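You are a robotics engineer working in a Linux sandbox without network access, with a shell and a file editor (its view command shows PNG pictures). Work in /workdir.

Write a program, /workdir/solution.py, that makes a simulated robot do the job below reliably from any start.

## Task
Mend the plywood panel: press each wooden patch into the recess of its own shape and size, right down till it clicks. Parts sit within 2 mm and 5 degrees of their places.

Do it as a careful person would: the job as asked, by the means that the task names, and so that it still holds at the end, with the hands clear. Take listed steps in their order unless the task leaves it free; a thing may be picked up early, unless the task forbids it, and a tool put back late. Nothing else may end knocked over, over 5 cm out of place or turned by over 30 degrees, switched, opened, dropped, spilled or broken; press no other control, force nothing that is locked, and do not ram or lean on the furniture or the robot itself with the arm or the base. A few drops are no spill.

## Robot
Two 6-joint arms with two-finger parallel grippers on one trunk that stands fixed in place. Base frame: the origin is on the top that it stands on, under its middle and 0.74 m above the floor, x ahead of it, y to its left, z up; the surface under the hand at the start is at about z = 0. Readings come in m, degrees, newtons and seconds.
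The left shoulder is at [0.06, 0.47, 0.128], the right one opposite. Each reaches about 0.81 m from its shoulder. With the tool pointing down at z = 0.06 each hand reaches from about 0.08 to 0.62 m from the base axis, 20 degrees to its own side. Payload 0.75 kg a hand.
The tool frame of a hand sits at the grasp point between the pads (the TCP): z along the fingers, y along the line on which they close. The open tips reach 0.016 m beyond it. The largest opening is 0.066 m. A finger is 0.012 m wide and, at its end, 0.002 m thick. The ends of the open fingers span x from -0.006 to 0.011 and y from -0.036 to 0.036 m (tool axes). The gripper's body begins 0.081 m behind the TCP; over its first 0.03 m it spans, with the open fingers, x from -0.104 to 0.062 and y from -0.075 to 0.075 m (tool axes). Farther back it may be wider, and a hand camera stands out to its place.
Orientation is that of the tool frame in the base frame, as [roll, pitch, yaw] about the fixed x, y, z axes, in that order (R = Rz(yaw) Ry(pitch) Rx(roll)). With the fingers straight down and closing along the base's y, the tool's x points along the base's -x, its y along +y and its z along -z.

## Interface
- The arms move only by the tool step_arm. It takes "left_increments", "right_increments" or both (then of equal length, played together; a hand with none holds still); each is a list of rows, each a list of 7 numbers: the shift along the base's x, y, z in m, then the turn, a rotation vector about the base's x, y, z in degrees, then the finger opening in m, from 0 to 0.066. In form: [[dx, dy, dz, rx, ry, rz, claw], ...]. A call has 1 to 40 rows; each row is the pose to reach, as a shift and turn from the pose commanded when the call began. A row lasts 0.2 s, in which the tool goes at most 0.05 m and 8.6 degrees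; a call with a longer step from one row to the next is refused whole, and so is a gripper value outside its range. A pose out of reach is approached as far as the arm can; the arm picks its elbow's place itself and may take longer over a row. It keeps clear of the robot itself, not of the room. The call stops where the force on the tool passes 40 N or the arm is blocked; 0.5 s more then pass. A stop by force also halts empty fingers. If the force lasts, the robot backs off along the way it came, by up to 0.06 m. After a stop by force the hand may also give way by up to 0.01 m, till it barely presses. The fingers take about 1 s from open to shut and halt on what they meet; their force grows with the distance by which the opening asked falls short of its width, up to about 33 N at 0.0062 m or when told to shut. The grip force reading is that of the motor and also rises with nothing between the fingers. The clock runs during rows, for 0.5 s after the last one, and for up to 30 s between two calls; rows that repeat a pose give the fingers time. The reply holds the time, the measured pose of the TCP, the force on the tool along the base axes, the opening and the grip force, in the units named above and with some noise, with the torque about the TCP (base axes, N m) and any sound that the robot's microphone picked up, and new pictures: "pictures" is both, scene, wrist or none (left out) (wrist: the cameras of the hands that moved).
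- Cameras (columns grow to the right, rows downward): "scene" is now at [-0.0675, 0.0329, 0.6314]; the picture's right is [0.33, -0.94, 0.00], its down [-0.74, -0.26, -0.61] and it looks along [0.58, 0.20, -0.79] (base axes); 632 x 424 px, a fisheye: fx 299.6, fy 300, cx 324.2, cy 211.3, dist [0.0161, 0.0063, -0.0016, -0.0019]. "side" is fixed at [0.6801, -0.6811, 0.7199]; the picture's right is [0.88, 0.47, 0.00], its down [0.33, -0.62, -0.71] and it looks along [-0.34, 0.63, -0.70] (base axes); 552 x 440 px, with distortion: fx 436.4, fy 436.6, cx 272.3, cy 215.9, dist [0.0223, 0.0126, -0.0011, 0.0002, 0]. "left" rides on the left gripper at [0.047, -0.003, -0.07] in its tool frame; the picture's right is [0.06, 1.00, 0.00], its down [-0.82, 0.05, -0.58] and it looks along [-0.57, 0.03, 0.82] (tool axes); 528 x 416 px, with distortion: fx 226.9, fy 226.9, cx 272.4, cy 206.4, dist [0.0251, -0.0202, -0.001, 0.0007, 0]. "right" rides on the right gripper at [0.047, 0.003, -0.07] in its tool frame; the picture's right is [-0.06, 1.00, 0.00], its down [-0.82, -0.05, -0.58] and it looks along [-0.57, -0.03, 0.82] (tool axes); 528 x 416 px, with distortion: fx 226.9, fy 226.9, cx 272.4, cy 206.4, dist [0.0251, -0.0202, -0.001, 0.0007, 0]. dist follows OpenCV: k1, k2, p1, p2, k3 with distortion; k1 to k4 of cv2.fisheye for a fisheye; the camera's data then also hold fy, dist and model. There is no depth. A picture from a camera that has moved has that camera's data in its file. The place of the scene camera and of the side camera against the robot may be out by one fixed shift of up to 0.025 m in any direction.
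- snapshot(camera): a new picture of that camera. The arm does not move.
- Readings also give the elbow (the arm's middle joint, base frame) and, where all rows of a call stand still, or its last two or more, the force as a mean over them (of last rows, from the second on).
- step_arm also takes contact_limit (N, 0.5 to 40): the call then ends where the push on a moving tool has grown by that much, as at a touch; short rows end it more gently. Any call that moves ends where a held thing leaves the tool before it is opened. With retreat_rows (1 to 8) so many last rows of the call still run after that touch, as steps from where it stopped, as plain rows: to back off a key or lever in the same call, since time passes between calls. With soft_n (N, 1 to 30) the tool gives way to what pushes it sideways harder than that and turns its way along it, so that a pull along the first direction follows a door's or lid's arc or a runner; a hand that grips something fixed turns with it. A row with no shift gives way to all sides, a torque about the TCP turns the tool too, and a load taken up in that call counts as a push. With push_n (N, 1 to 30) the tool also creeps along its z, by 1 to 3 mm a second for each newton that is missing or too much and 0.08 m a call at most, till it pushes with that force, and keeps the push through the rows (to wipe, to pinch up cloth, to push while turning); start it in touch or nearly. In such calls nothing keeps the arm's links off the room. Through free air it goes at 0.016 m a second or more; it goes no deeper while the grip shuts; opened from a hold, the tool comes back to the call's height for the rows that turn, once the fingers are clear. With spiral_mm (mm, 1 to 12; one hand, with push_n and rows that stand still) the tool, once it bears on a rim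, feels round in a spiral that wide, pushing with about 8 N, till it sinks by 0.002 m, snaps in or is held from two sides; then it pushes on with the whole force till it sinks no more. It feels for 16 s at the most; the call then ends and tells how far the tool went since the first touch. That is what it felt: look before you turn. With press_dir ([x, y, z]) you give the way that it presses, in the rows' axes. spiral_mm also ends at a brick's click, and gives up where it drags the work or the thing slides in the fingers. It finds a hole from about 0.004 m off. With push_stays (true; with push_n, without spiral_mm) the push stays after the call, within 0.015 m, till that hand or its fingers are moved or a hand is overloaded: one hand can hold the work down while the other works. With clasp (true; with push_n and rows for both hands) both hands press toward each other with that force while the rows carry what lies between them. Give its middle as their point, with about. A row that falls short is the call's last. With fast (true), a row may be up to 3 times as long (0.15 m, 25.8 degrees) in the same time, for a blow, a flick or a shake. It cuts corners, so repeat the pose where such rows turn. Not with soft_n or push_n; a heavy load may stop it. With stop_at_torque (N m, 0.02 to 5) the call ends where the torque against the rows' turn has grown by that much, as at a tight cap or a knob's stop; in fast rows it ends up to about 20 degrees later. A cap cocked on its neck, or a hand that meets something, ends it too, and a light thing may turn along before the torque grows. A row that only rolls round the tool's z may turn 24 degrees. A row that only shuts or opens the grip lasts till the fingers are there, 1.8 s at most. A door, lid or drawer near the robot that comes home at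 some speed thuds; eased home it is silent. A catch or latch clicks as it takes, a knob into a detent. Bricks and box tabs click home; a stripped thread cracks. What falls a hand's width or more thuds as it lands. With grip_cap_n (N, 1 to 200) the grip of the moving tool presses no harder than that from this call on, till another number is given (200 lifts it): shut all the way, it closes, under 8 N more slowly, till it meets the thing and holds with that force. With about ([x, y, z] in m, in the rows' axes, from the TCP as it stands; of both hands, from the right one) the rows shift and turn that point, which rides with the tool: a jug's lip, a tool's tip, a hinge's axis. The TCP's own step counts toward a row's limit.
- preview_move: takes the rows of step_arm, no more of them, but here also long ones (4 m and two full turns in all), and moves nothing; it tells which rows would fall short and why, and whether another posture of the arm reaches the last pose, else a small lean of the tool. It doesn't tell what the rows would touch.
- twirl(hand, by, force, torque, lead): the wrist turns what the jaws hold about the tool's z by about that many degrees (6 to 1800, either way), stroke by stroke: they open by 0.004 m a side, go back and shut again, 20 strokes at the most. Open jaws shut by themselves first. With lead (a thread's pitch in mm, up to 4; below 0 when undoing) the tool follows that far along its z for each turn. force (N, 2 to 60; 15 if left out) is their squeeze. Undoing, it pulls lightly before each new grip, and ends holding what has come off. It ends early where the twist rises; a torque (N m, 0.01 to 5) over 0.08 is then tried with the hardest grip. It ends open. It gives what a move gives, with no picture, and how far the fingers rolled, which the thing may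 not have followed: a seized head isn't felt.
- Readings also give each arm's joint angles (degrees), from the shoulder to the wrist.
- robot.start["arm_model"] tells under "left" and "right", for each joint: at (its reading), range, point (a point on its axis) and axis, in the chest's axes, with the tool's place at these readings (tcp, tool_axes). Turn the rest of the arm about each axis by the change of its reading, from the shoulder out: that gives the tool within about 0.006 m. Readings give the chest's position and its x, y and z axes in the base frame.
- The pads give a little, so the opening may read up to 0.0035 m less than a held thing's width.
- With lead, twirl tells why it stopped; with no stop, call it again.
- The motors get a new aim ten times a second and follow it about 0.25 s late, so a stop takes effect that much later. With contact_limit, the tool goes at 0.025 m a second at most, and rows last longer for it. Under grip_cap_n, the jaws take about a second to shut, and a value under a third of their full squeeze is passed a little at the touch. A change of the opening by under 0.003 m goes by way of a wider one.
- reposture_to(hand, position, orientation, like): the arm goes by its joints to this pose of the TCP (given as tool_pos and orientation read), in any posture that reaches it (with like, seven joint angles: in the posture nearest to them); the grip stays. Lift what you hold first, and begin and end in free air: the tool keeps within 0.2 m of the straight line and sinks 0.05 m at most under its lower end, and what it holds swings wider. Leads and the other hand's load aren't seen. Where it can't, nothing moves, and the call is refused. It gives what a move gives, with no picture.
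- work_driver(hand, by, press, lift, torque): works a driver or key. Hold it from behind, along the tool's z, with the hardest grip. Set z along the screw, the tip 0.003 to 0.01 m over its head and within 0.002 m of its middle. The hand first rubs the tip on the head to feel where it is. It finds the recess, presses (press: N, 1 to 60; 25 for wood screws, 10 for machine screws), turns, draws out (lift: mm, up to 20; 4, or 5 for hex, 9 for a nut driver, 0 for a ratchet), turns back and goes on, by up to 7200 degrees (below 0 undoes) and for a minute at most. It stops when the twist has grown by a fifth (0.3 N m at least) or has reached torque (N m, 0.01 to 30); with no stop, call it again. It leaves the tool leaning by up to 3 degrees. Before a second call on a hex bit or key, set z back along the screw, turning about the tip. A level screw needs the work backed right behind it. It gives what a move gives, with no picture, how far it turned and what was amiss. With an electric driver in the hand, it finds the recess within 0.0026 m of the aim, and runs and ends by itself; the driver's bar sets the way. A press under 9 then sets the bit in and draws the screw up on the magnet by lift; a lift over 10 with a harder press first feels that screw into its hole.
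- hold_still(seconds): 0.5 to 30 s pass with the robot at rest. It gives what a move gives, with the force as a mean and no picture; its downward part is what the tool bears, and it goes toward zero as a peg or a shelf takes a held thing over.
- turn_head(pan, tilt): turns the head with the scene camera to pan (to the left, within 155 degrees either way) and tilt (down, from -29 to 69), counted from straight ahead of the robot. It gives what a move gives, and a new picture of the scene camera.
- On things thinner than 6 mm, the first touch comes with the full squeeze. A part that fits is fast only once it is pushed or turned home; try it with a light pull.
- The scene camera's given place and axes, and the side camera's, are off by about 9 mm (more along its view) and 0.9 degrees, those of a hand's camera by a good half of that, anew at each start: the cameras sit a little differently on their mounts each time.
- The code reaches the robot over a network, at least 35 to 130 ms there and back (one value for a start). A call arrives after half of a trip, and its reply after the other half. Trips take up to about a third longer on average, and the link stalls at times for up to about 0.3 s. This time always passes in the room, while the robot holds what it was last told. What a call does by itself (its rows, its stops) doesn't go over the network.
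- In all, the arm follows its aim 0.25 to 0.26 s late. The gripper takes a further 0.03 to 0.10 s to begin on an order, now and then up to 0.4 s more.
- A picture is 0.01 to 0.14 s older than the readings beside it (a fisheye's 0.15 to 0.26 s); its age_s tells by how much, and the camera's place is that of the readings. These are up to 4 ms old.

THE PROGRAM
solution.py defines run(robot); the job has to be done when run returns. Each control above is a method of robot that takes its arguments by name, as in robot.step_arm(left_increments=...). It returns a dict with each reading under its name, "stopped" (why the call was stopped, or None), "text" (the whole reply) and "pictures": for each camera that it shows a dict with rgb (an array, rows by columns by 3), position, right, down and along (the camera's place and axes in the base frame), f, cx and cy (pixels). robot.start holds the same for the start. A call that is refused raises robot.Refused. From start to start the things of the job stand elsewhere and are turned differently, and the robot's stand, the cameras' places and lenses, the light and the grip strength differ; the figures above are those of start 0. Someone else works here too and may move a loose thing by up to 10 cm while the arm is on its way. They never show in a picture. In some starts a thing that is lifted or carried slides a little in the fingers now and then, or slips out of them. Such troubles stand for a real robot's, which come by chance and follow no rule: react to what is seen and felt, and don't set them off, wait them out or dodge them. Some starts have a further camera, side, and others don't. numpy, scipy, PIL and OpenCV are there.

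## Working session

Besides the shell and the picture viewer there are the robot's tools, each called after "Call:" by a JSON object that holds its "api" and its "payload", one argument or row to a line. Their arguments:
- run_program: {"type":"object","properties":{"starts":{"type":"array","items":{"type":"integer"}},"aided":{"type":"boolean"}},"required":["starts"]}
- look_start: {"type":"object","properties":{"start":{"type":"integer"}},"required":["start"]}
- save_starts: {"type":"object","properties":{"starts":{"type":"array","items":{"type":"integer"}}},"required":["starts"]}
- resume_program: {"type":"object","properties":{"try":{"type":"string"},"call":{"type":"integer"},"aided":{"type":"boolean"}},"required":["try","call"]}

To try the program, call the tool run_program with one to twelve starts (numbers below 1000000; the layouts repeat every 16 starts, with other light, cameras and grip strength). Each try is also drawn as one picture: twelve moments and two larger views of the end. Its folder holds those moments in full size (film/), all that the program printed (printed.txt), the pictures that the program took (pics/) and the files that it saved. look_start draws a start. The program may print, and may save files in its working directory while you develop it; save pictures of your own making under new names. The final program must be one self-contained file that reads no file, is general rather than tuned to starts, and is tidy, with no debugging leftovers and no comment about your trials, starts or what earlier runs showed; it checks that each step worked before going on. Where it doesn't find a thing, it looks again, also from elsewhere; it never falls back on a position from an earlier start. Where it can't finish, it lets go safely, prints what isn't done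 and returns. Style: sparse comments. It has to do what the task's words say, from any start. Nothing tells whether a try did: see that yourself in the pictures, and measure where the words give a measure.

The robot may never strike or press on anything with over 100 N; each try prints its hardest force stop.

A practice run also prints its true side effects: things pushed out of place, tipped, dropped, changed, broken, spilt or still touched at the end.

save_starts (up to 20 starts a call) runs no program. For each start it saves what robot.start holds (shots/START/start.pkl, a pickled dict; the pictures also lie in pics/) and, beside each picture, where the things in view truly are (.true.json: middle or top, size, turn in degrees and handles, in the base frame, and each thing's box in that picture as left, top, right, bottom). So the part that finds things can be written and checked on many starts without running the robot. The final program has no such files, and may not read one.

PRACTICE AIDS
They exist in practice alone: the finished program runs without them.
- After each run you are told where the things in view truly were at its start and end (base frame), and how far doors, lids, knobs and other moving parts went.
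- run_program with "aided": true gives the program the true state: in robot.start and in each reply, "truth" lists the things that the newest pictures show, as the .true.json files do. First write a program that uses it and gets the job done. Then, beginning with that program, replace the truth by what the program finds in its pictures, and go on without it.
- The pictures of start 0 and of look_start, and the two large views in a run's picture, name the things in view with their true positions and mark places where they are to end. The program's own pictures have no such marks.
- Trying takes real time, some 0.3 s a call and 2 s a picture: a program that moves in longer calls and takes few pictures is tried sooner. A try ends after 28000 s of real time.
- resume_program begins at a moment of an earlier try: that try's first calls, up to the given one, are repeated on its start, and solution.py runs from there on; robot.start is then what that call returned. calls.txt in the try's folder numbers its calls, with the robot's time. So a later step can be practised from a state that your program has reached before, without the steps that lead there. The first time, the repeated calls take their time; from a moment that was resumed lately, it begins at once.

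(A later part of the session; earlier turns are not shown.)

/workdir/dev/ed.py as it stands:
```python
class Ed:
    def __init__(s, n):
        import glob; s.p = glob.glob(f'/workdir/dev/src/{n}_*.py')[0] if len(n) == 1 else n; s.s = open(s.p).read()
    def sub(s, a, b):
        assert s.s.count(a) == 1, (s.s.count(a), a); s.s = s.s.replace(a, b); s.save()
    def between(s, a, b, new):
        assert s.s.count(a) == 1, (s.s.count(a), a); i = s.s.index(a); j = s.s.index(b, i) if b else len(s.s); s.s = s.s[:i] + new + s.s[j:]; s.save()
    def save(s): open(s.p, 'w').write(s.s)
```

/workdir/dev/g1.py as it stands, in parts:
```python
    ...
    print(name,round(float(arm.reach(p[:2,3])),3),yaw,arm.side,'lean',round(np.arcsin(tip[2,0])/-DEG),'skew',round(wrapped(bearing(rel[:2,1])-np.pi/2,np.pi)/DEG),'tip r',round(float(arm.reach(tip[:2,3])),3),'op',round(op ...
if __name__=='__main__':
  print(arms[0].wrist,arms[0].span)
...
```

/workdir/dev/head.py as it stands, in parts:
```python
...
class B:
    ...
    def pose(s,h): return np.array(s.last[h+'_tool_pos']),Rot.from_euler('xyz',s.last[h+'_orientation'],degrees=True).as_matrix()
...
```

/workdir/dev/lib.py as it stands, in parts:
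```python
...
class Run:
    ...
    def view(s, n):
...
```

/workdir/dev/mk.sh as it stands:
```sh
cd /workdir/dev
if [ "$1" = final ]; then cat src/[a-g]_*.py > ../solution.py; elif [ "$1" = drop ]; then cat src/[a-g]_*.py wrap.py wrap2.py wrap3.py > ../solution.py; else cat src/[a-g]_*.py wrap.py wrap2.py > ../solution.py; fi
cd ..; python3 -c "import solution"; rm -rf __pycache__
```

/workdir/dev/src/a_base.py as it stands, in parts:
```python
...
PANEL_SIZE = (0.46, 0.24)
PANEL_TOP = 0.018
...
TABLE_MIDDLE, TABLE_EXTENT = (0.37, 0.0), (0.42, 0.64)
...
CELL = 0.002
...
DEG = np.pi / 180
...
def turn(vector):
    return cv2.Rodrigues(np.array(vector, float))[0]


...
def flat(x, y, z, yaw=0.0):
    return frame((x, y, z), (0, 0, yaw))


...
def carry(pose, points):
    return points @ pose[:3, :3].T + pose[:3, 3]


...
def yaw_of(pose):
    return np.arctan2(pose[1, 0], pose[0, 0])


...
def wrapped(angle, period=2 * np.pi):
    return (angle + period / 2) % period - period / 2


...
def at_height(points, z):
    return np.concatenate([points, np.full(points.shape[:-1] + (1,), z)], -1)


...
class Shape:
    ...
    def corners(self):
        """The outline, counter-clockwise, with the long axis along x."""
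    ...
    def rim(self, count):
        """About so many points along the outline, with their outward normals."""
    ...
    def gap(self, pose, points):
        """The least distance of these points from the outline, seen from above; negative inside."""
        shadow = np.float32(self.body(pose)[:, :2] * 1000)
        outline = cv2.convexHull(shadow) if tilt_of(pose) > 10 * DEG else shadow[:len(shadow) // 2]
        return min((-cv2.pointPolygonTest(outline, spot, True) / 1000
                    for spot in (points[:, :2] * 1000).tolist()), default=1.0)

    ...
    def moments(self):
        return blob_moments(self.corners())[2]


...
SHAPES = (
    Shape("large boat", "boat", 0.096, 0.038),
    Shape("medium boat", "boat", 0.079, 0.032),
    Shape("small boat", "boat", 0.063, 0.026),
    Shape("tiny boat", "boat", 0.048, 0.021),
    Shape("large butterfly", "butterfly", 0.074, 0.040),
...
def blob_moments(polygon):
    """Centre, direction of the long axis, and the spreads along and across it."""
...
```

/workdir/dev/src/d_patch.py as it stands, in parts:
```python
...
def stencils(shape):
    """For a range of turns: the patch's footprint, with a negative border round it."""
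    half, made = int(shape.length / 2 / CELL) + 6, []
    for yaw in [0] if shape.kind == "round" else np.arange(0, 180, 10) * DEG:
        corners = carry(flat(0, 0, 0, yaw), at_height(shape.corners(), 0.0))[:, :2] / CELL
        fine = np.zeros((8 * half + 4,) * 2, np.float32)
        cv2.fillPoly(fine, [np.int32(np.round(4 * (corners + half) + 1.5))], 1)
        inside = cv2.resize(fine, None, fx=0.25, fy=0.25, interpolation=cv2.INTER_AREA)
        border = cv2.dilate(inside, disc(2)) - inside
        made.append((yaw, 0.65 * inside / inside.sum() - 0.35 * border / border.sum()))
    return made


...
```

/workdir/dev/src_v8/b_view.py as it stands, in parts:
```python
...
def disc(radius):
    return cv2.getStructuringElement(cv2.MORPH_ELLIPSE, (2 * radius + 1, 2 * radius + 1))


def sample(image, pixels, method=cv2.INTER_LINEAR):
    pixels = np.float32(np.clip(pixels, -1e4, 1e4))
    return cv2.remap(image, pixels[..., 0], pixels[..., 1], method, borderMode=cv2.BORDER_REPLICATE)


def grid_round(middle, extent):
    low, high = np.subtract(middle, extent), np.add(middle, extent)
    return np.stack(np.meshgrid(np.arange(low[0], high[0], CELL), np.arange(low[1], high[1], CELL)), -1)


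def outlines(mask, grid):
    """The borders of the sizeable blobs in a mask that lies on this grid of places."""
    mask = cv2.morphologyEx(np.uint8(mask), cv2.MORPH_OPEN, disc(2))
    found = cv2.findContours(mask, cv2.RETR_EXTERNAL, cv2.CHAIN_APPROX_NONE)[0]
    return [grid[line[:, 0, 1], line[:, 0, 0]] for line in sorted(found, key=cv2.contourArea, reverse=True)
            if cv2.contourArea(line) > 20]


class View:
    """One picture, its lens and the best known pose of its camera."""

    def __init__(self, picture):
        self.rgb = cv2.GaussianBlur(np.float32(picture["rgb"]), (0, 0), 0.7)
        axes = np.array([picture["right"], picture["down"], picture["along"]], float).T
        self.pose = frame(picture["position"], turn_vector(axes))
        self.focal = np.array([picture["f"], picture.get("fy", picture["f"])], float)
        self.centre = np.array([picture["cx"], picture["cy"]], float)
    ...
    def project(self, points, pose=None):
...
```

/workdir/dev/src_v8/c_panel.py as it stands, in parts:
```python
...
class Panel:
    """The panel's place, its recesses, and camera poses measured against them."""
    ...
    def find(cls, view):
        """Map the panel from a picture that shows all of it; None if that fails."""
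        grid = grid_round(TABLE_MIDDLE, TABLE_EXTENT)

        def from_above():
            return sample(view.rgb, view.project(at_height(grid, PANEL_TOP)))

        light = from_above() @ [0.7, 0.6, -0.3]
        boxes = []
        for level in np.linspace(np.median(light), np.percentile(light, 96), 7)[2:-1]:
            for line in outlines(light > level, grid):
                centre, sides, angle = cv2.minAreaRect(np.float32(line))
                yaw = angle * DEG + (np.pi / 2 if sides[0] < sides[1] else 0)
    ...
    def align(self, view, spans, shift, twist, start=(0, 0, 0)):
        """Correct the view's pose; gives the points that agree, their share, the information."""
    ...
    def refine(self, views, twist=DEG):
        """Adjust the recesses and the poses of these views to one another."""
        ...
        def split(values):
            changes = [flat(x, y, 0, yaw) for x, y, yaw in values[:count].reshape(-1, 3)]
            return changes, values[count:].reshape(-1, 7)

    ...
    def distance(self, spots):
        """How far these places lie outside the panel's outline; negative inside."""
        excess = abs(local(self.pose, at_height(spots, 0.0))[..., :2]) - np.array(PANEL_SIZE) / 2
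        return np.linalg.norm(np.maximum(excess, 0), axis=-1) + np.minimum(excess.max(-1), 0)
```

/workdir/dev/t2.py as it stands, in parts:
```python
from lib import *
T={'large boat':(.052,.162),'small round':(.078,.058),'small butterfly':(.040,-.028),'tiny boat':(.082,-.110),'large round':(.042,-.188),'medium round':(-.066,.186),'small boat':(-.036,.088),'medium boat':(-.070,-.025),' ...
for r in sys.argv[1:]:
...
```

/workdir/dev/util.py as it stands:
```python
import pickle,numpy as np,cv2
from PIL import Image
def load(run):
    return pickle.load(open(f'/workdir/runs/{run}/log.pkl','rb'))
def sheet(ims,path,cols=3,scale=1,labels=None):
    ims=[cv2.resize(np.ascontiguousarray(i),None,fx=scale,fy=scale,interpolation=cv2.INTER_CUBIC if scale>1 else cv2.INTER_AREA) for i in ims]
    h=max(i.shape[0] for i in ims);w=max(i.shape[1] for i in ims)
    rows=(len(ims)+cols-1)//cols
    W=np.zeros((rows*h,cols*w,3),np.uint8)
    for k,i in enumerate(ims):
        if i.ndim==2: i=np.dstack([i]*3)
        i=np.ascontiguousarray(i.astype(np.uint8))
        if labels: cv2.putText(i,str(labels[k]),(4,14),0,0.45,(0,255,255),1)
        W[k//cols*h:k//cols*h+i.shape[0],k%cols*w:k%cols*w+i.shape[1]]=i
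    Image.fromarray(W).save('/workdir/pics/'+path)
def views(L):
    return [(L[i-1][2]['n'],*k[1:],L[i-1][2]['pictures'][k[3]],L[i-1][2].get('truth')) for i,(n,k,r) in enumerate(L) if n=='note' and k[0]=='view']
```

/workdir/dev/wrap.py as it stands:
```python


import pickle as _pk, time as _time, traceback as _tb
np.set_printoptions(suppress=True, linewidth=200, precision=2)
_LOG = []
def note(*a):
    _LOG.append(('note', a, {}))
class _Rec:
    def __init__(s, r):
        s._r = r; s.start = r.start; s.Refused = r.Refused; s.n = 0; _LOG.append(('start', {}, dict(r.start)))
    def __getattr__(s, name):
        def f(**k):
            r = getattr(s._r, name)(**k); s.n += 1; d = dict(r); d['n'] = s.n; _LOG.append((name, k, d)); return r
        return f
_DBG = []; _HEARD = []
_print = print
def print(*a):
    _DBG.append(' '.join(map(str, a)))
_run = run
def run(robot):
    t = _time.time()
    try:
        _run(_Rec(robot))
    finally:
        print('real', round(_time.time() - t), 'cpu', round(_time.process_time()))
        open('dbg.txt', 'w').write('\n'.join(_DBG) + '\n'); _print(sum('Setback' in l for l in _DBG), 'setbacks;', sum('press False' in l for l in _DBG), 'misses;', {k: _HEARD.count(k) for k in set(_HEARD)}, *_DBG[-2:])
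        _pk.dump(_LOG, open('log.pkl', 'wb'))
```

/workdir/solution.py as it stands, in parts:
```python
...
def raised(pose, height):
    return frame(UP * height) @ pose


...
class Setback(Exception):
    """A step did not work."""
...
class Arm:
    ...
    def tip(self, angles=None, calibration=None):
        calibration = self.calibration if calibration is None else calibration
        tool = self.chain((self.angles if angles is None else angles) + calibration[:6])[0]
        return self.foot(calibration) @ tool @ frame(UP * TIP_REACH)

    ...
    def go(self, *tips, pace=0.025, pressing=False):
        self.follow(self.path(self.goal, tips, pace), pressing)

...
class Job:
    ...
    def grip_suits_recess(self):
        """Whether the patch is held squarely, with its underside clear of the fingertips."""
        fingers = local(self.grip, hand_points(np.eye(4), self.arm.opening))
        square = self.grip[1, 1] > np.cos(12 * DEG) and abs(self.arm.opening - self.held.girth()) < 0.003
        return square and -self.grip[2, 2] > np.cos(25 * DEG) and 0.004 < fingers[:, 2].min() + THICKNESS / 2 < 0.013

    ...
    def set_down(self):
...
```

```bash
cd /workdir/dev; python3 - <<'E'
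from ed import Ed
c=Ed('c')
c.between('''        blobs = [blob_moments(line) for line in outlines(inside''','''        panel.refine([view], 0.1 * DEG)''','''        lines = outlines(inside & (shade < level), grid)
        if len(lines) < len(SHAPES):
            return None
        poses = [flat(*centre, PANEL_TOP, yaw) for centre, yaw in map(blob_axis, lines)]
        cost = np.array([[shape.unlikeness(pose, line) for pose, line in zip(poses, lines)] for shape in SHAPES])
        for row, column in zip(*linear_sum_assignment(cost)):
            if cost[row, column] > 0.003:
                return None
            panel.recesses[SHAPES[row]] = poses[column]
''')
a=Ed('a')
a.sub('''    def moments(self):
        return blob_moments(self.corners())[2]
''','''    def unlikeness(self, pose, line):
        """The root mean square distance between the outline and a closed line, taken both ways."""
        distances = np.linalg.norm(carry(pose, self.rim(128)[0])[:, None, :2] - line, axis=2)
        return np.sqrt(np.mean(np.r_[distances.min(0), distances.min(1)] ** 2))
''')
a.between('def blob_moments(polygon):',None,'''def blob_axis(polygon):
    """The centre of a blob and the direction of its long axis."""
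    m = cv2.moments(np.float32(polygon * 1000))
    return np.array([m["m10"], m["m01"]]) / m["m00"] / 1000, np.arctan2(2 * m["mu11"], m["mu20"] - m["mu02"]) / 2


''')
d=Ed('d')
d.sub('blob_moments(line)[:2]','blob_axis(line)'); d.sub('blob_moments(line)[0]','blob_axis(line)[0]')
E
cat > t3.py <<'E'
from lib import *
import json,os
T={'large boat':(.052,.162),'small round':(.078,.058),'small butterfly':(.040,-.028),'tiny boat':(.082,-.110),'large round':(.042,-.188),'medium round':(-.066,.186),'small boat':(-.036,.088),'medium boat':(-.070,-.025),'large butterfly':(-.052,-.152)}
def heads():
    seen={}
    for d in sorted(glob.glob('/workdir/runs/*')):
        for j in sorted(glob.glob(d+'/pics/00[1-9]_scene.json'))[:1]:
            p=json.load(open(j))
            if abs(p['along'][1])<0.05: p['rgb']=np.array(Image.open(j[:-4]+'png').convert('RGB')); seen[int(d.split('start')[1])]=p
    return seen
if __name__=='__main__':
  import lib
  C=[]; old=lib.linear_sum_assignment
  def lsa(c): C.append(c); return old(c)
  lib.linear_sum_assignment=lsa
  res=[]
  for s,p in heads().items():
    C.clear(); v=View(p); P=Panel.find(v)
    if not C: print(s,'no blobs'); continue
    c=C[-1]; r,k=old(c); tot=c[r,k].sum(); m=[]
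    for i in r:
        c2=c.copy(); c2[i,k[i]]=1; a,b=old(c2); m.append(c2[a,b].sum()-tot)
    if P is None: print(s,'NONE',c[r,k]*1e3); continue
    Q=flat(*P.pose[:3,3],wrapped(yaw_of(P.pose)-np.pi/2,np.pi))
    err=max(np.linalg.norm((np.linalg.inv(Q)@q)[:2,3]-T[sh.name]) for sh,q in P.recesses.items())
    res.append((s,c[r,k].max()*1e3,min(m)*1e3,err*1e3,c.shape[1],np.argmin(m),np.argmax(c[r,k])))
  res=np.array(res); print(len(res))
  for col,sg in ((1,-1),(2,1),(3,-1)): print(res[np.argsort(sg*res[:,col])[:6]])
  print(np.median(res,0))
E
time python3 t3.py
```

```text
147 NONE [1.36 1.24 0.97 0.93 1.57 3.11 1.11 0.92 0.95]
111
[[114.     2.07   5.06   1.15   9.     2.     4.  ]
 [119.     1.94   4.59   0.73   9.     3.     4.  ]
 [130.     1.9    4.64   0.81   9.     3.     4.  ]
 [140.     1.87   5.06   0.47   9.     2.     4.  ]
 [ 12.     1.86   5.22   0.82   9.     3.     4.  ]
 [104.     1.84   4.73   0.75   9.     3.     4.  ]]
[[ 26.     1.68   4.15   0.46   9.     3.     4.  ]
 [109.     1.52   4.3    0.48   9.     3.     4.  ]
 [ 20.     1.66   4.48   0.43   9.     2.     4.  ]
 [  2.     1.65   4.5    0.65   9.     3.     4.  ]
 [  8.     1.71   4.51   0.58   9.     3.     4.  ]
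 [100.     1.47   4.52   0.72   9.     3.     4.  ]]
[[114.     2.07   5.06   1.15   9.     2.     4.  ]
 [118.     1.59   5.31   1.03   9.     3.     4.  ]
 [ 92.     1.49   5.01   1.02   9.     3.     4.  ]
 [  0.     1.65   4.63   0.96   9.     2.     4.  ]
 [ 74.     1.5    4.83   0.94   9.     2.     5.  ]
 [ 93.     1.57   4.57   0.94   9.     3.     4.  ]]
[84.    1.6   4.93  0.68  9.    2.    4.  ]
real	0m23.300s
user	0m21.468s
sys	0m2.025s
```

```bash
cd /workdir/dev; cat > t4.py <<'E'
from t3 import *
import lib
H=heads(); ims=[]
old=lib.outlines; M=[]
def o(m,g): M.append(m); return old(m,g)
lib.outlines=o
for s in (147,114):
    v=View(H[s]); Panel.find(v); grid=grid_round(TABLE_MIDDLE,TABLE_EXTENT)
    im=np.uint8(sample(v.rgb,v.project(at_height(grid,PANEL_TOP)))); ys,xs=np.nonzero(M[-1]); w=np.s_[ys.min()-20:ys.max()+20,xs.min()-20:xs.max()+20]
    ims+=[im[w],np.uint8(M[-1][w])*255]
sheet(ims,'c4.png',cols=4,scale=2.5)
E
python3 t4.py
```

```text
(no output)
```

View /workdir/pics/c4.png

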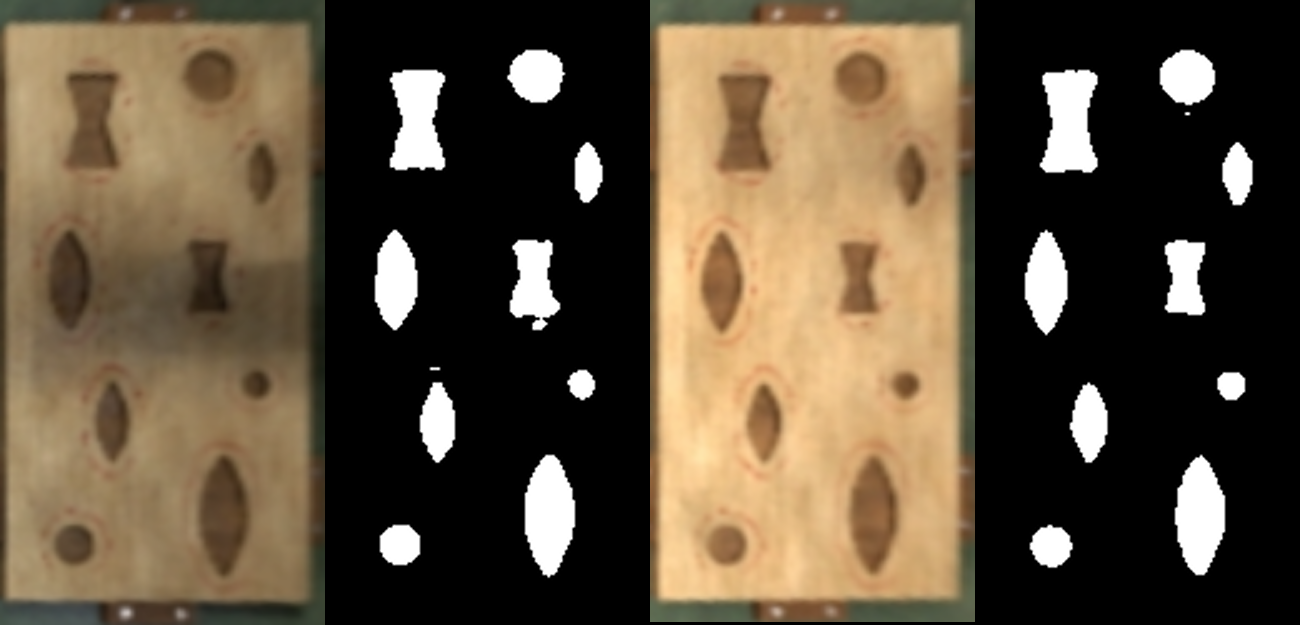

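```bash
cd /workdir/dev; python3 - <<'E'
from ed import Ed
c=Ed('c')
c.between('''        green = from_above()[..., 1]''','''        panel.refine([view], 0.1 * DEG)''','''        light = np.float32(from_above() @ [0.7, 0.3, 0])
        inside = panel.distance(grid) < -0.007
        shade = light / (cv2.morphologyEx(cv2.medianBlur(light, 5), cv2.MORPH_CLOSE, disc(14)) + 1)
        fits = []
        for level in np.linspace(np.percentile(shade[inside], 4), np.median(shade[inside]), 10)[2:-2]:
            for line in outlines(inside & (shade < level), grid):
                centre, yaw = blob_axis(line)
                pose = flat(*centre, PANEL_TOP, yaw)
                fits += [(shape.unlikeness(pose, line), shape, pose) for shape in SHAPES]
        for unlikeness, shape, pose in sorted(fits, key=lambda fit: fit[0]):
            if unlikeness < 0.003 and all(other.gap(recess, pose[None, :3, 3]) > 0.005
                                          for other, recess in panel.recesses.items()):
                panel.recesses.setdefault(shape, pose)
        if len(panel.recesses) < len(SHAPES):
            return None
''')
Ed('a').sub('from scipy.optimize import linear_sum_assignment\n','')
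E
cat > t5.py <<'E'
from t3 import *
import lib, collections
H=heads()
def shadow(p,rng):
    q=dict(p); h,w=p['rgb'].shape[:2]; y,x=np.mgrid[:h,:w]; m=np.zeros((h,w))
    for _ in range(rng.integers(1,3)):
        a=rng.uniform(0,np.pi); c=rng.uniform([260,170],[440,250]); d=abs((x-c[0])*np.cos(a)+(y-c[1])*np.sin(a))
        m=np.maximum(m,cv2.GaussianBlur(np.float32(d<rng.uniform(10,35)),(0,0),rng.uniform(2,6)))
    k=rng.uniform(0.25,0.5)*np.array([1.05,1,0.8]); q['rgb']=np.uint8(np.clip(p['rgb']*(1-m[...,None]*k)+rng.normal(0,1.5,(h,w,3))*m[...,None],0,255)); return q
def check(p):
    made=[]; init=Panel.__init__
    def i(s,pose): init(s,pose); made.append(s)
    Panel.__init__=i
    try: P=Panel.find(View(p))
    finally: Panel.__init__=init
    if P is None: return ('recess %d'%len(made[-1].recesses) if made else 'outline'),0
    Q=flat(*P.pose[:3,3],wrapped(yaw_of(P.pose)-np.pi/2,np.pi))
    err=max(np.linalg.norm((np.linalg.inv(Q)@q)[:2,3]-T[sh.name]) for sh,q in P.recesses.items())
    return ('ok' if err<0.002 else 'off' if err<0.01 else 'WRONG'),err
if __name__=='__main__':
    r={s:check(p) for s,p in H.items()}; print(collections.Counter(x[0] for x in r.values()),max(x[1] for x in r.values()),r[147])
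    r=[];bad=[]
    for s,p in H.items():
        for k in range(2):
            q=shadow(p,np.random.default_rng(s*10+k)); r.append(check(q))
            if r[-1][0]!='ok': bad.append((q['rgb'][120:300,180:520],f'{s} {r[-1][0]}'))
    print(collections.Counter(x[0] for x in r))
    if bad: sheet([b[0] for b in bad[:20]],'c4.png',cols=5,labels=[b[1] for b in bad[:20]])
E
time python3 t5.py
```

```text
Counter({'ok': 112}) 0.0011160748023177009 ('ok', np.float64(0.000839816632657778))
Counter({'ok': 171, 'outline': 31, 'recess 8': 12, 'recess 7': 5, 'WRONG': 2, 'off': 1, 'recess 3': 1, 'recess 2': 1})
real	1m46.368s
user	1m40.716s
sys	0m7.526s
```

View /workdir/pics/c4.png

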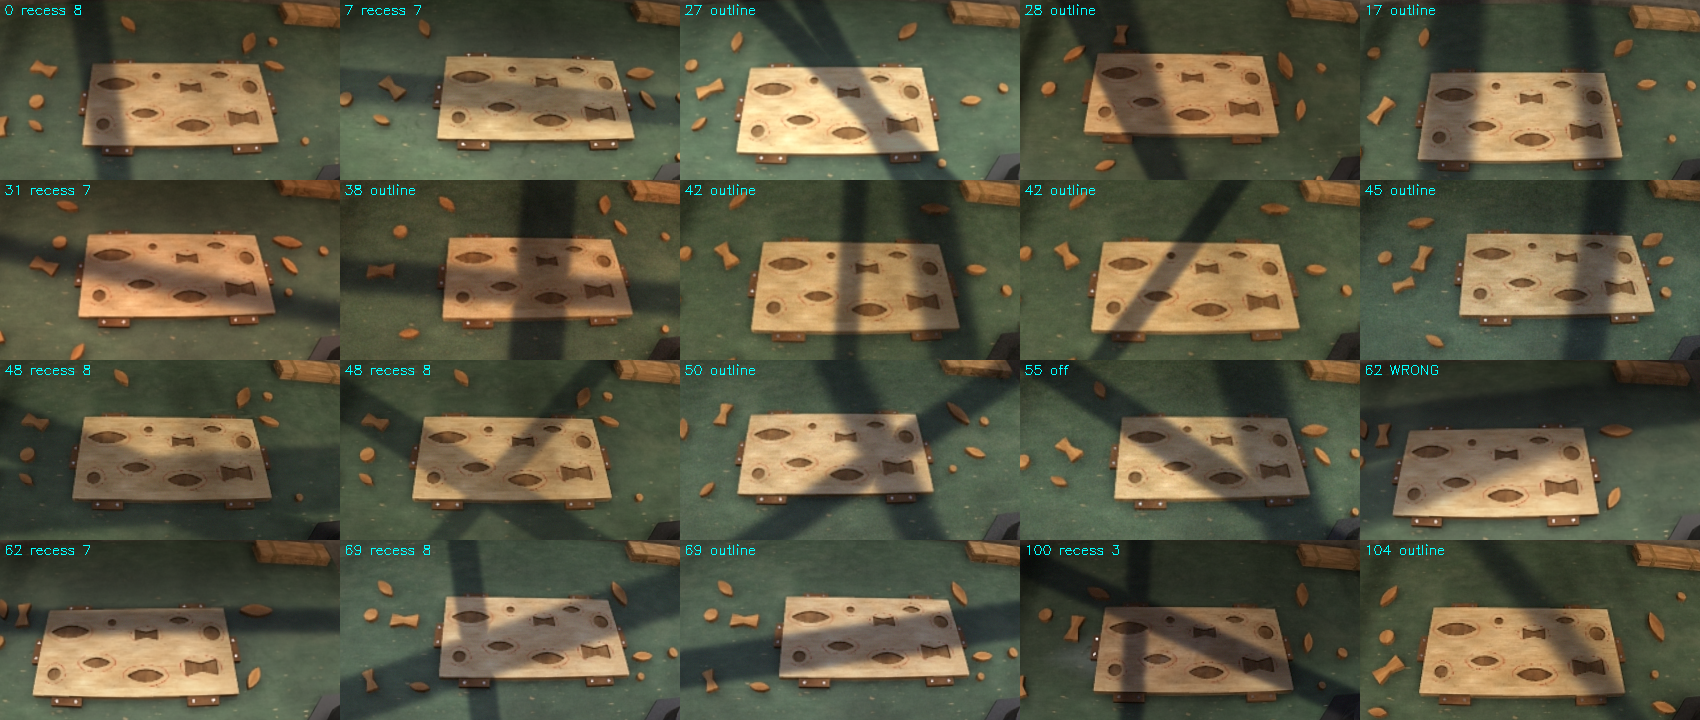

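```bash
cd /workdir/dev; python3 - <<'E'
from ed import Ed
a=Ed('a')
a.between('''
    def unlikeness(self''','''

BOARD =''','')
b=Ed('b')
b.sub('''class View:''','''def footprints(shape, step):
    """For turns so many degrees apart: the shape's area on a small grid."""
    half = int(0.55 * np.hypot(shape.length, shape.width) / CELL) + 5
    for yaw in [0] if shape.kind == "round" else np.arange(0, 180, step) * DEG:
        corners = carry(flat(0, 0, 0, yaw), at_height(shape.corners(), 0.0))[:, :2] / CELL
        fine = np.zeros((8 * half + 4,) * 2, np.float32)
        cv2.fillPoly(fine, [np.int32(np.round(4 * (corners + half) + 1.5))], 1)
        yield yaw, cv2.resize(fine, None, fx=0.25, fy=0.25, interpolation=cv2.INTER_AREA)


def rim_contrast(image, shape, step, band):
    """At each place: by how much the image can be lighter inside the shape's rim than outside, and at what turn."""
    best, yaws = np.zeros_like(image), np.zeros(image.shape)
    for yaw, inside in footprints(shape, step):
        kernel = inside - cv2.GaussianBlur(inside, (0, 0), band / CELL)
        contrast = cv2.filter2D(image - image.mean(), -1, 2 * kernel / abs(kernel).sum())
        best, yaws = np.maximum(best, contrast), np.where(contrast > best, yaw, yaws)
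    return best, yaws


class View:''')
d=Ed('d')
d.between('''    half, made = int(shape.length''','''        border = cv2.dilate''','''    made = []
    for yaw, inside in footprints(shape, 10):
''')
c=Ed('c')
c.between('''        grid = grid_round(TABLE_MIDDLE, TABLE_EXTENT)

''','''        panel.refine([view], 0.1 * DEG)''','''        def light(places):
            return np.log(sample(view.rgb, view.project(at_height(places, PANEL_TOP)))[..., :2].mean(2) + 4)

        grid = grid_round(TABLE_MIDDLE, TABLE_EXTENT)
        contrast, yaws = rim_contrast(light(grid), BOARD, 1, 0.012)
        best = np.unravel_index(contrast.argmax(), contrast.shape)
        panel = cls(flat(*grid[best], PANEL_TOP, yaws[best]))
        panel.align(view, (8, 5, 3, 2), 0.015, 0.4 * DEG)

        grid = grid_round(grid[best], np.hypot(*PANEL_SIZE) / 2)
        matches = {shape: rim_contrast(-light(grid), shape, 5, 0.004) for shape in SHAPES}
        free = panel.distance(grid) < -0.015
        while matches:
            shape = max(matches, key=lambda other: matches[other][0][free].max())
            contrast, yaws = matches.pop(shape)
            best = np.unravel_index((contrast * free).argmax(), contrast.shape)
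            if contrast[best] < 0.1:
                return None
            panel.recesses[shape] = flat(*grid[best], PANEL_TOP, yaws[best])
            free &= np.linalg.norm(grid - grid[best], axis=2) > shape.length / 2 + 0.012
''')
E
cat > t6.py <<'E'
from t5 import *
import time
RC=[]; old=lib.rim_contrast
def rc(*a): r=old(*a); RC.append((a[1],r[0])); return r
lib.rim_contrast=rc
def stats():
    M={s:c for s,c in RC[1:]}; own=[];ratio=[]; yy,xx=np.mgrid[:RC[1][1].shape[0],:RC[1][1].shape[1]]; c0=np.hypot(*PANEL_SIZE)/2/CELL
    rest=(abs(xx-c0)<52)&(abs(yy-c0)<107)
    for s in M:
        d=np.hypot(xx-c0-T[s.name][0]/CELL,yy-c0-T[s.name][1]/CELL); near=d<15; rest&=d>(s.length/2+.012)/CELL
        own.append(M[s][near].max()); ratio.append(max(M[o][near].max() for o in M if o!=s)/own[-1])
    return min(own),max(ratio),max(c[rest].max() for c in M.values()),np.argmax(ratio)
for mode in sys.argv[1:]:
    r=[];S=[];t=time.process_time()
    for s,p in H.items():
        RC.clear(); r.append(check(p if mode=='real' else shadow(p,np.random.default_rng(s*10+int(mode))))); S.append(stats())
        if r[-1][0]!='ok': print(s,r[-1],np.array(S[-1]))
    print(mode,collections.Counter(x[0] for x in r),max(x[1] for x in r),(time.process_time()-t)/len(H)); print(np.percentile(S,[0,5,50,95,100],axis=0).T)
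E
python3 t6.py real > o1.txt & python3 t6.py 0 > o2.txt; wait; cat o1.txt o2.txt | tail -40
```

```text
real Counter({'ok': 112}) 0.0011500079730663098 3.9588725647946426
[[0.26 0.27 0.3  0.33 0.33]
 [0.74 0.76 0.79 0.83 0.87]
 [0.11 0.12 0.13 0.15 0.15]
 [1.   1.   2.   5.   7.  ]]
0 Counter({'ok': 112}) 0.0011680885914967076 4.1201772915625
[[0.25 0.26 0.29 0.33 0.33]
 [0.73 0.76 0.79 0.84 0.94]
 [0.11 0.12 0.13 0.15 0.17]
 [0.   1.   2.   5.   7.  ]]
```

```bash
cd /workdir/dev; python3 - <<'E'
from ed import Ed
Ed('c').sub('contrast[best] < 0.1:','contrast[best] < 0.18:')
g=Ed('g')
g.sub('''            if not self.grip_suits_recess():
                break
''','''            if not self.grip_suits_recess():
                raise Setback("it has slid in the fingers")
''')
g.sub('''            arm.go(raised(arm.tip(), 0.02), pace=0.01)
        self.set_down()
''','''            arm.go(raised(arm.tip(), 0.02), pace=0.01)
        raise Setback("it does not go into its recess")
''')
E
sh mk.sh final; cp -r src src_v9; cp ../solution.py final_v9.py; awk 'length>120' ../solution.py; sed -n '/def girth/,/^SHAPES/p' ../solution.py
```

```text
    def girth(self):
        """The opening of fingers that hold it squarely across its middle."""
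        return self.width / 2 + 0.003 if self.kind == "butterfly" else self.width - 0.0013


BOARD = Shape("panel", "rectangle", *PANEL_SIZE)
CLEAT = Shape("cleat", "rectangle", 0.07, 0.02)
CLEAT_POSES = [flat(x, y, -0.012) for x in (-0.149, 0.149) for y in (-0.13, 0.13)]
CLEAT_POSES += [flat(x, 0, -0.012, np.pi / 2) for x in (-0.24, 0.24)]
SHAPES = (
```

Call:
{"api": "run_program", "payload": {
  "starts": [147,152,153,154,155,156,157,158,159,160,161,162]
}}

```text
start 147: the program ran to its end; ended at 618 s after 388 calls; force stops 0; side effects: none; picture: runs/033_start147/film.png
truly, at the start (base frame, m): large boat patch middle [0.425, -0.566, 0.008], turned -175.0 degrees; small round patch middle [0.156, -0.38, 0.008], turned 176.0 degrees; small butterfly patch middle [0.198, 0.394, 0.008], turned -29.0 degrees; tiny boat patch middle [0.232, 0.239, 0.008], turned -25.0 degrees; large round patch middle [0.409, 0.283, 0.008], turned -20.0 degrees; medium round patch middle [0.332, -0.591, 0.008], turned 14.0 degrees; small boat patch middle [0.353, -0.42, 0.008], turned 140.0 degrees; medium boat patch middle [0.578, 0.186, 0.008], turned -106.0 degrees; large butterfly patch middle [0.413, 0.2, 0.008], turned -151.0 degrees; plywood panel middle [0.35, -0.13, 0.009], turned -90.0 degrees
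truly, at the end (base frame, m): large boat patch middle [0.402, 0.032, 0.02], turned -90.0 degrees; small round patch middle [0.428, -0.073, 0.02], turned -106.0 degrees; small butterfly patch middle [0.39, -0.158, 0.02], turned -90.0 degrees; tiny boat patch middle [0.432, -0.241, 0.02], turned -90.0 degrees; large round patch middle [0.392, -0.318, 0.02], turned -128.0 degrees; medium round patch middle [0.284, 0.056, 0.02], turned 117.0 degrees; small boat patch middle [0.314, -0.042, 0.02], turned -90.0 degrees; medium boat patch middle [0.28, -0.155, 0.02], turned -90.0 degrees; large butterfly patch middle [0.298, -0.282, 0.02], turned 90.0 degrees; plywood panel middle [0.35, -0.13, 0.009], turned -90.0 degrees
All patches have clicked into their recesses.

start 152: the program ran to its end; ended at 618 s after 393 calls; force stops 0; side effects: none; picture: runs/033_start152/film.png
truly, at the start (base frame, m): large boat patch middle [0.371, -0.398, 0.008], turned 7.0 degrees; small round patch middle [0.228, -0.353, 0.008], turned -89.0 degrees; small butterfly patch middle [0.204, 0.407, 0.008], turned -49.0 degrees; tiny boat patch middle [0.129, 0.293, 0.008], turned -91.0 degrees; large round patch middle [0.331, 0.314, 0.008], turned 174.0 degrees; medium round patch middle [0.486, -0.527, 0.008], turned -101.0 degrees; small boat patch middle [0.141, -0.357, 0.008], turned -112.0 degrees; medium boat patch middle [0.471, 0.343, 0.008], turned 155.0 degrees; large butterfly patch middle [0.238, 0.289, 0.008], turned 134.0 degrees; plywood panel middle [0.3, -0.03, 0.009], turned -90.0 degrees
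truly, at the end (base frame, m): large boat patch middle [0.352, 0.132, 0.02], turned 90.0 degrees; small round patch middle [0.378, 0.028, 0.02], turned -30.0 degrees; small butterfly patch middle [0.34, -0.058, 0.02], turned 90.0 degrees; tiny boat patch middle [0.382, -0.14, 0.02], turned -90.0 degrees; large round patch middle [0.342, -0.218, 0.02], turned 84.0 degrees; medium round patch middle [0.234, 0.156, 0.02], turned 3.0 degrees; small boat patch middle [0.264, 0.058, 0.02], turned 90.0 degrees; medium boat patch middle [0.23, -0.055, 0.02], turned 90.0 degrees; large butterfly patch middle [0.248, -0.182, 0.02], turned 90.0 degrees; taped trimmings bundle middle [0.66, -0.55, 0.02], turned -89.0 degrees
All patches have clicked into their recesses.

start 153: the program ran to its end; ended at 569 s after 346 calls; force stops 0; side effects: none; picture: runs/033_start153/film.png
truly, at the start (base frame, m): large boat patch middle [0.53, -0.326, 0.008], turned -167.0 degrees; small round patch middle [0.209, -0.412, 0.008], turned 1.0 degrees; small butterfly patch middle [0.281, 0.285, 0.008], turned -180.0 degrees; tiny boat patch middle [0.211, 0.211, 0.008], turned -178.0 degrees; large round patch middle [0.36, 0.371, 0.008], turned 153.0 degrees; medium round patch middle [0.385, -0.606, 0.008], turned 129.0 degrees; small boat patch middle [0.421, -0.437, 0.008], turned 5.0 degrees; medium boat patch middle [0.508, 0.247, 0.008], turned -65.0 degrees; large butterfly patch middle [0.328, 0.193, 0.008], turned 69.0 degrees; plywood panel middle [0.3, -0.13, 0.009], turned -90.0 degrees
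truly, at the end (base frame, m): large boat patch middle [0.352, 0.032, 0.02], turned 90.0 degrees; small round patch middle [0.378, -0.072, 0.02], turned 49.0 degrees; small butterfly patch middle [0.34, -0.158, 0.02], turned 90.0 degrees; tiny boat patch middle [0.382, -0.24, 0.02], turned 91.0 degrees; large round patch middle [0.342, -0.318, 0.02], turned 46.0 degrees; medium round patch middle [0.234, 0.056, 0.02], turned -125.0 degrees; small boat patch middle [0.264, -0.042, 0.02], turned 90.0 degrees; medium boat patch middle [0.23, -0.155, 0.02], turned -89.0 degrees; large butterfly patch middle [0.248, -0.282, 0.02], turned 90.0 degrees; plywood panel middle [0.3, -0.13, 0.009], turned -90.0 degrees
All patches have clicked into their recesses.

start 154: the program ran to its end; ended at 593 s after 376 calls; force stops 0; side effects: none; picture: runs/033_start154/film.png
truly, at the start (base frame, m): large boat patch middle [0.567, -0.339, 0.008], turned 90.0 degrees; small round patch middle [0.177, -0.503, 0.008], turned 164.0 degrees; small butterfly patch middle [0.236, 0.362, 0.008], turned 164.0 degrees; tiny boat patch middle [0.096, 0.191, 0.008], turned -30.0 degrees; large round patch middle [0.392, 0.366, 0.008], turned -38.0 degrees; medium round patch middle [0.279, -0.48, 0.008], turned -156.0 degrees; small boat patch middle [0.346, -0.405, 0.008], turned -94.0 degrees; medium boat patch middle [0.594, 0.251, 0.008], turned 147.0 degrees; large butterfly patch middle [0.386, 0.245, 0.008], turned -143.0 degrees; plywood panel middle [0.3, -0.08, 0.009], turned -90.0 degrees
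truly, at the end (base frame, m): large boat patch middle [0.352, 0.081, 0.02], turned 90.0 degrees; small round patch middle [0.378, -0.023, 0.02], turned 166.0 degrees; small butterfly patch middle [0.34, -0.109, 0.02], turned 90.0 degrees; tiny boat patch middle [0.382, -0.191, 0.02], turned -90.0 degrees; large round patch middle [0.342, -0.269, 0.02], turned -151.0 degrees; medium round patch middle [0.234, 0.105, 0.02], turned -30.0 degrees; small boat patch middle [0.264, 0.007, 0.02], turned -90.0 degrees; medium boat patch middle [0.23, -0.106, 0.02], turned 90.0 degrees; large butterfly patch middle [0.248, -0.233, 0.02], turned 90.0 degrees; taped trimmings bundle middle [0.66, -0.6, 0.02], turned -89.0 degrees
All patches have clicked into their recesses.

start 155: the program ran to its end; ended at 682 s after 445 calls; force stops 0; side effects: none; picture: runs/033_start155/film.png
truly, at the start (base frame, m): large boat patch middle [0.568, -0.249, 0.008], turned 135.0 degrees; small round patch middle [0.151, -0.265, 0.008], turned -82.0 degrees; small butterfly patch middle [0.26, 0.438, 0.008], turned 102.0 degrees; tiny boat patch middle [0.253, 0.312, 0.008], turned 136.0 degrees; large round patch middle [0.441, 0.384, 0.008], turned 177.0 degrees; medium round patch middle [0.358, -0.502, 0.008], turned -107.0 degrees; small boat patch middle [0.319, -0.384, 0.008], turned 94.0 degrees; medium boat patch middle [0.527, 0.26, 0.008], turned -2.0 degrees; large butterfly patch middle [0.358, 0.306, 0.008], turned 116.0 degrees; plywood panel middle [0.3, -0.03, 0.009], turned -90.0 degrees
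truly, at the end (base frame, m): large boat patch middle [0.352, 0.132, 0.02], turned -90.0 degrees; small round patch middle [0.378, 0.028, 0.02], turned -47.0 degrees; small butterfly patch middle [0.34, -0.058, 0.02], turned 90.0 degrees; tiny boat patch middle [0.382, -0.14, 0.02], turned 90.0 degrees; large round patch middle [0.342, -0.218, 0.02], turned 66.0 degrees; medium round patch middle [0.234, 0.156, 0.02], turned -8.0 degrees; small boat patch middle [0.264, 0.058, 0.02], turned 90.0 degrees; medium boat patch middle [0.23, -0.055, 0.02], turned -90.0 degrees; large butterfly patch middle [0.248, -0.182, 0.02], turned 90.0 degrees; taped trimmings bundle middle [0.66, -0.55, 0.02], turned -89.0 degrees
All patches have clicked into their recesses.

start 156: the program ran to its end; ended at 657 s after 416 calls; force stops 0; side effects: none; picture: runs/033_start156/film.png
truly, at the start (base frame, m): large boat patch middle [0.447, -0.328, 0.008], turned -172.0 degrees; small round patch middle [0.108, -0.344, 0.008], turned 176.0 degrees; small butterfly patch middle [0.337, 0.425, 0.008], turned 36.0 degrees; tiny boat patch middle [0.151, 0.142, 0.008], turned -67.0 degrees; large round patch middle [0.355, 0.319, 0.008], turned -40.0 degrees; medium round patch middle [0.443, -0.446, 0.008], turned 56.0 degrees; small boat patch middle [0.3, -0.338, 0.008], turned 159.0 degrees; medium boat patch middle [0.478, 0.271, 0.008], turned 136.0 degrees; large butterfly patch middle [0.552, 0.144, 0.008], turned 179.0 degrees; plywood panel middle [0.35, -0.03, 0.009], turned -90.0 degrees
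truly, at the end (base frame, m): large boat patch middle [0.401, 0.132, 0.02], turned -90.0 degrees; small round patch middle [0.427, 0.028, 0.02], turned 9.0 degrees; small butterfly patch middle [0.389, -0.058, 0.02], turned -90.0 degrees; tiny boat patch middle [0.431, -0.14, 0.02], turned -89.0 degrees; large round patch middle [0.392, -0.218, 0.02], turned -123.0 degrees; medium round patch middle [0.283, 0.156, 0.02], turned 164.0 degrees; small boat patch middle [0.313, 0.058, 0.02], turned 90.0 degrees; medium boat patch middle [0.279, -0.055, 0.02], turned 90.0 degrees; large butterfly patch middle [0.298, -0.182, 0.02], turned 90.0 degrees
All patches have clicked into their recesses.

start 157: the program ran to its end; ended at 602 s after 368 calls; force stops 0; side effects: none; picture: runs/033_start157/film.png
truly, at the start (base frame, m): large boat patch middle [0.465, -0.43, 0.008], turned -62.0 degrees; small round patch middle [0.189, -0.519, 0.008], turned 41.0 degrees; small butterfly patch middle [0.312, 0.248, 0.008], turned -66.0 degrees; tiny boat patch middle [0.167, 0.151, 0.008], turned -117.0 degrees; large round patch middle [0.397, 0.319, 0.008], turned -13.0 degrees; medium round patch middle [0.286, -0.413, 0.008], turned -115.0 degrees; small boat patch middle [0.387, -0.447, 0.008], turned 108.0 degrees; medium boat patch middle [0.526, 0.241, 0.008], turned 100.0 degrees; large butterfly patch middle [0.394, 0.214, 0.008], turned -11.0 degrees; plywood panel middle [0.35, -0.13, 0.009], turned -90.0 degrees
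truly, at the end (base frame, m): large boat patch middle [0.402, 0.032, 0.02], turned 90.0 degrees; small round patch middle [0.428, -0.072, 0.02], turned 155.0 degrees; small butterfly patch middle [0.39, -0.158, 0.02], turned -90.0 degrees; tiny boat patch middle [0.432, -0.24, 0.02], turned -90.0 degrees; large round patch middle [0.392, -0.318, 0.02], turned -136.0 degrees; medium round patch middle [0.284, 0.056, 0.02], turned -65.0 degrees; small boat patch middle [0.314, -0.042, 0.02], turned -90.0 degrees; medium boat patch middle [0.28, -0.155, 0.02], turned 90.0 degrees; large butterfly patch middle [0.298, -0.282, 0.02], turned -90.0 degrees; plywood panel middle [0.35, -0.13, 0.009], turned -90.0 degrees
All patches have clicked into their recesses.

start 158: the program ran to its end; ended at 662 s after 400 calls; force stops 0; side effects: none; picture: runs/033_start158/film.png
truly, at the start (base frame, m): large boat patch middle [0.418, -0.305, 0.008], turned 89.0 degrees; small round patch middle [0.092, -0.193, 0.008], turned -179.0 degrees; small butterfly patch middle [0.364, 0.514, 0.008], turned 119.0 degrees; tiny boat patch middle [0.186, 0.434, 0.008], turned -157.0 degrees; large round patch middle [0.327, 0.383, 0.008], turned 154.0 degrees; medium round patch middle [0.093, -0.244, 0.008], turned 48.0 degrees; small boat patch middle [0.219, -0.255, 0.008], turned 147.0 degrees; medium boat patch middle [0.44, 0.401, 0.008], turned -156.0 degrees; large butterfly patch middle [0.415, 0.328, 0.008], turned 7.0 degrees; plywood panel middle [0.3, 0.02, 0.009], turned -90.0 degrees
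truly, at the end (base frame, m): large boat patch middle [0.352, 0.182, 0.02], turned 90.0 degrees; small round patch middle [0.378, 0.078, 0.02], turned -159.0 degrees; small butterfly patch middle [0.34, -0.008, 0.02], turned 90.0 degrees; tiny boat patch middle [0.381, -0.09, 0.02], turned -90.0 degrees; large round patch middle [0.341, -0.168, 0.02], turned 65.0 degrees; medium round patch middle [0.234, 0.206, 0.02], turned 54.0 degrees; small boat patch middle [0.264, 0.108, 0.02], turned -89.0 degrees; medium boat patch middle [0.23, -0.005, 0.02], turned 89.0 degrees; large butterfly patch middle [0.247, -0.132, 0.02], turned -90.0 degrees; taped trimmings bundle middle [0.66, -0.5, 0.02], turned -89.0 degrees
All patches have clicked into their recesses.

start 159: the program ran to its end; ended at 654 s after 389 calls; force stops 0; side effects: none; picture: runs/033_start159/film.png
truly, at the start (base frame, m): large boat patch middle [0.454, -0.414, 0.008], turned -102.0 degrees; small round patch middle [0.288, -0.365, 0.008], turned -50.0 degrees; small butterfly patch middle [0.164, 0.353, 0.008], turned -58.0 degrees; tiny boat patch middle [0.146, 0.146, 0.008], turned 149.0 degrees; large round patch middle [0.452, 0.228, 0.008], turned -97.0 degrees; medium round patch middle [0.424, -0.529, 0.008], turned -82.0 degrees; small boat patch middle [0.371, -0.393, 0.008], turned 32.0 degrees; medium boat patch middle [0.595, 0.23, 0.008], turned -113.0 degrees; large butterfly patch middle [0.375, 0.258, 0.008], turned 68.0 degrees; plywood panel middle [0.35, -0.08, 0.009], turned -90.0 degrees
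truly, at the end (base frame, m): large boat patch middle [0.402, 0.082, 0.02], turned -90.0 degrees; small round patch middle [0.428, -0.022, 0.02], turned -28.0 degrees; small butterfly patch middle [0.39, -0.108, 0.02], turned -90.0 degrees; tiny boat patch middle [0.432, -0.19, 0.02], turned 90.0 degrees; large round patch middle [0.392, -0.268, 0.02], turned 151.0 degrees; medium round patch middle [0.284, 0.106, 0.02], turned 13.0 degrees; small boat patch middle [0.314, 0.008, 0.02], turned 90.0 degrees; medium boat patch middle [0.28, -0.105, 0.02], turned -90.0 degrees; large butterfly patch middle [0.298, -0.232, 0.02], turned 90.0 degrees
Setback with the large round patch: the fingers are not round it
All patches have clicked into their recesses.

start 160: the program ran to its end; ended at 622 s after 374 calls; force stops 0; side effects: none; picture: runs/033_start160/film.png
truly, at the start (base frame, m): large boat patch middle [0.564, -0.307, 0.008], turned -31.0 degrees; small round patch middle [0.23, -0.389, 0.008], turned -51.0 degrees; small butterfly patch middle [0.275, 0.369, 0.008], turned 8.0 degrees; tiny boat patch middle [0.28, 0.276, 0.008], turned -122.0 degrees; large round patch middle [0.351, 0.288, 0.008], turned -70.0 degrees; medium round patch middle [0.574, -0.389, 0.008], turned 75.0 degrees; small boat patch middle [0.473, -0.365, 0.008], turned -111.0 degrees; medium boat patch middle [0.641, 0.06, 0.008], turned -147.0 degrees; large butterfly patch middle [0.462, 0.292, 0.008], turned 68.0 degrees; plywood panel middle [0.35, -0.08, 0.009], turned -90.0 degrees
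truly, at the end (base frame, m): large boat patch middle [0.403, 0.081, 0.02], turned 90.0 degrees; small round patch middle [0.429, -0.023, 0.02], turned -28.0 degrees; small butterfly patch middle [0.39, -0.109, 0.02], turned -90.0 degrees; tiny boat patch middle [0.432, -0.191, 0.02], turned -89.0 degrees; large round patch middle [0.392, -0.269, 0.02], turned -155.0 degrees; medium round patch middle [0.285, 0.105, 0.02], turned 174.0 degrees; small boat patch middle [0.315, 0.007, 0.02], turned -90.0 degrees; medium boat patch middle [0.28, -0.106, 0.02], turned 90.0 degrees; large butterfly patch middle [0.298, -0.233, 0.02], turned 90.0 degrees
All patches have clicked into their recesses.

start 161: the program ran to its end; ended at 648 s after 403 calls; force stops 0; side effects: none; picture: runs/033_start161/film.png
truly, at the start (base frame, m): large boat patch middle [0.524, -0.346, 0.008], turned -51.0 degrees; small round patch middle [0.221, -0.409, 0.008], turned -159.0 degrees; small butterfly patch middle [0.337, 0.427, 0.008], turned 37.0 degrees; tiny boat patch middle [0.185, 0.358, 0.008], turned 178.0 degrees; large round patch middle [0.508, 0.395, 0.008], turned 80.0 degrees; medium round patch middle [0.386, -0.532, 0.008], turned 56.0 degrees; small boat patch middle [0.389, -0.382, 0.008], turned 97.0 degrees; medium boat patch middle [0.562, 0.246, 0.008], turned -178.0 degrees; large butterfly patch middle [0.309, 0.32, 0.008], turned -30.0 degrees; plywood panel middle [0.3, -0.03, 0.009], turned -90.0 degrees
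truly, at the end (base frame, m): large boat patch middle [0.352, 0.132, 0.02], turned 90.0 degrees; small round patch middle [0.378, 0.028, 0.02], turned -81.0 degrees; small butterfly patch middle [0.34, -0.058, 0.02], turned -90.0 degrees; tiny boat patch middle [0.382, -0.14, 0.02], turned 89.0 degrees; large round patch middle [0.342, -0.218, 0.02], turned -46.0 degrees; medium round patch middle [0.234, 0.156, 0.02], turned 170.0 degrees; small boat patch middle [0.264, 0.058, 0.02], turned 90.0 degrees; medium boat patch middle [0.23, -0.055, 0.02], turned -90.0 degrees; large butterfly patch middle [0.248, -0.182, 0.02], turned -90.0 degrees; taped trimmings bundle middle [0.66, -0.55, 0.02], turned -89.0 degrees
Setback with the medium boat patch: stopped in row 9 (left hand): the held thing left the tool; the commanded pose is now the measured one
All patches have clicked into their recesses.

start 162: the program ran to its end; ended at 678 s after 418 calls; force stops 0; side effects: none; picture: runs/033_start162/film.png
truly, at the start (base frame, m): large boat patch middle [0.487, -0.401, 0.008], turned -150.0 degrees; small round patch middle [0.295, -0.33, 0.008], turned 66.0 degrees; small butterfly patch middle [0.241, 0.448, 0.008], turned -13.0 degrees; tiny boat patch middle [0.242, 0.282, 0.008], turned -39.0 degrees; large round patch middle [0.331, 0.433, 0.008], turned 176.0 degrees; medium round patch middle [0.457, -0.482, 0.008], turned -12.0 degrees; small boat patch middle [0.344, -0.412, 0.008], turned -114.0 degrees; medium boat patch middle [0.435, 0.401, 0.008], turned 17.0 degrees; large butterfly patch middle [0.484, 0.285, 0.008], turned -8.0 degrees; plywood panel middle [0.35, -0.03, 0.009], turned -90.0 degrees
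truly, at the end (base frame, m): large boat patch middle [0.402, 0.132, 0.02], turned -90.0 degrees; small round patch middle [0.428, 0.028, 0.02], turned 132.0 degrees; small butterfly patch middle [0.39, -0.058, 0.02], turned -90.0 degrees; tiny boat patch middle [0.432, -0.14, 0.02], turned -90.0 degrees; large round patch middle [0.392, -0.218, 0.02], turned 63.0 degrees; medium round patch middle [0.284, 0.156, 0.02], turned 91.0 degrees; small boat patch middle [0.314, 0.058, 0.02], turned -90.0 degrees; medium boat patch middle [0.28, -0.055, 0.02], turned -90.0 degrees; large butterfly patch middle [0.298, -0.182, 0.02], turned -90.0 degrees
Setback with the small round patch: it is not where it was seen
All patches have clicked into their recesses.
```

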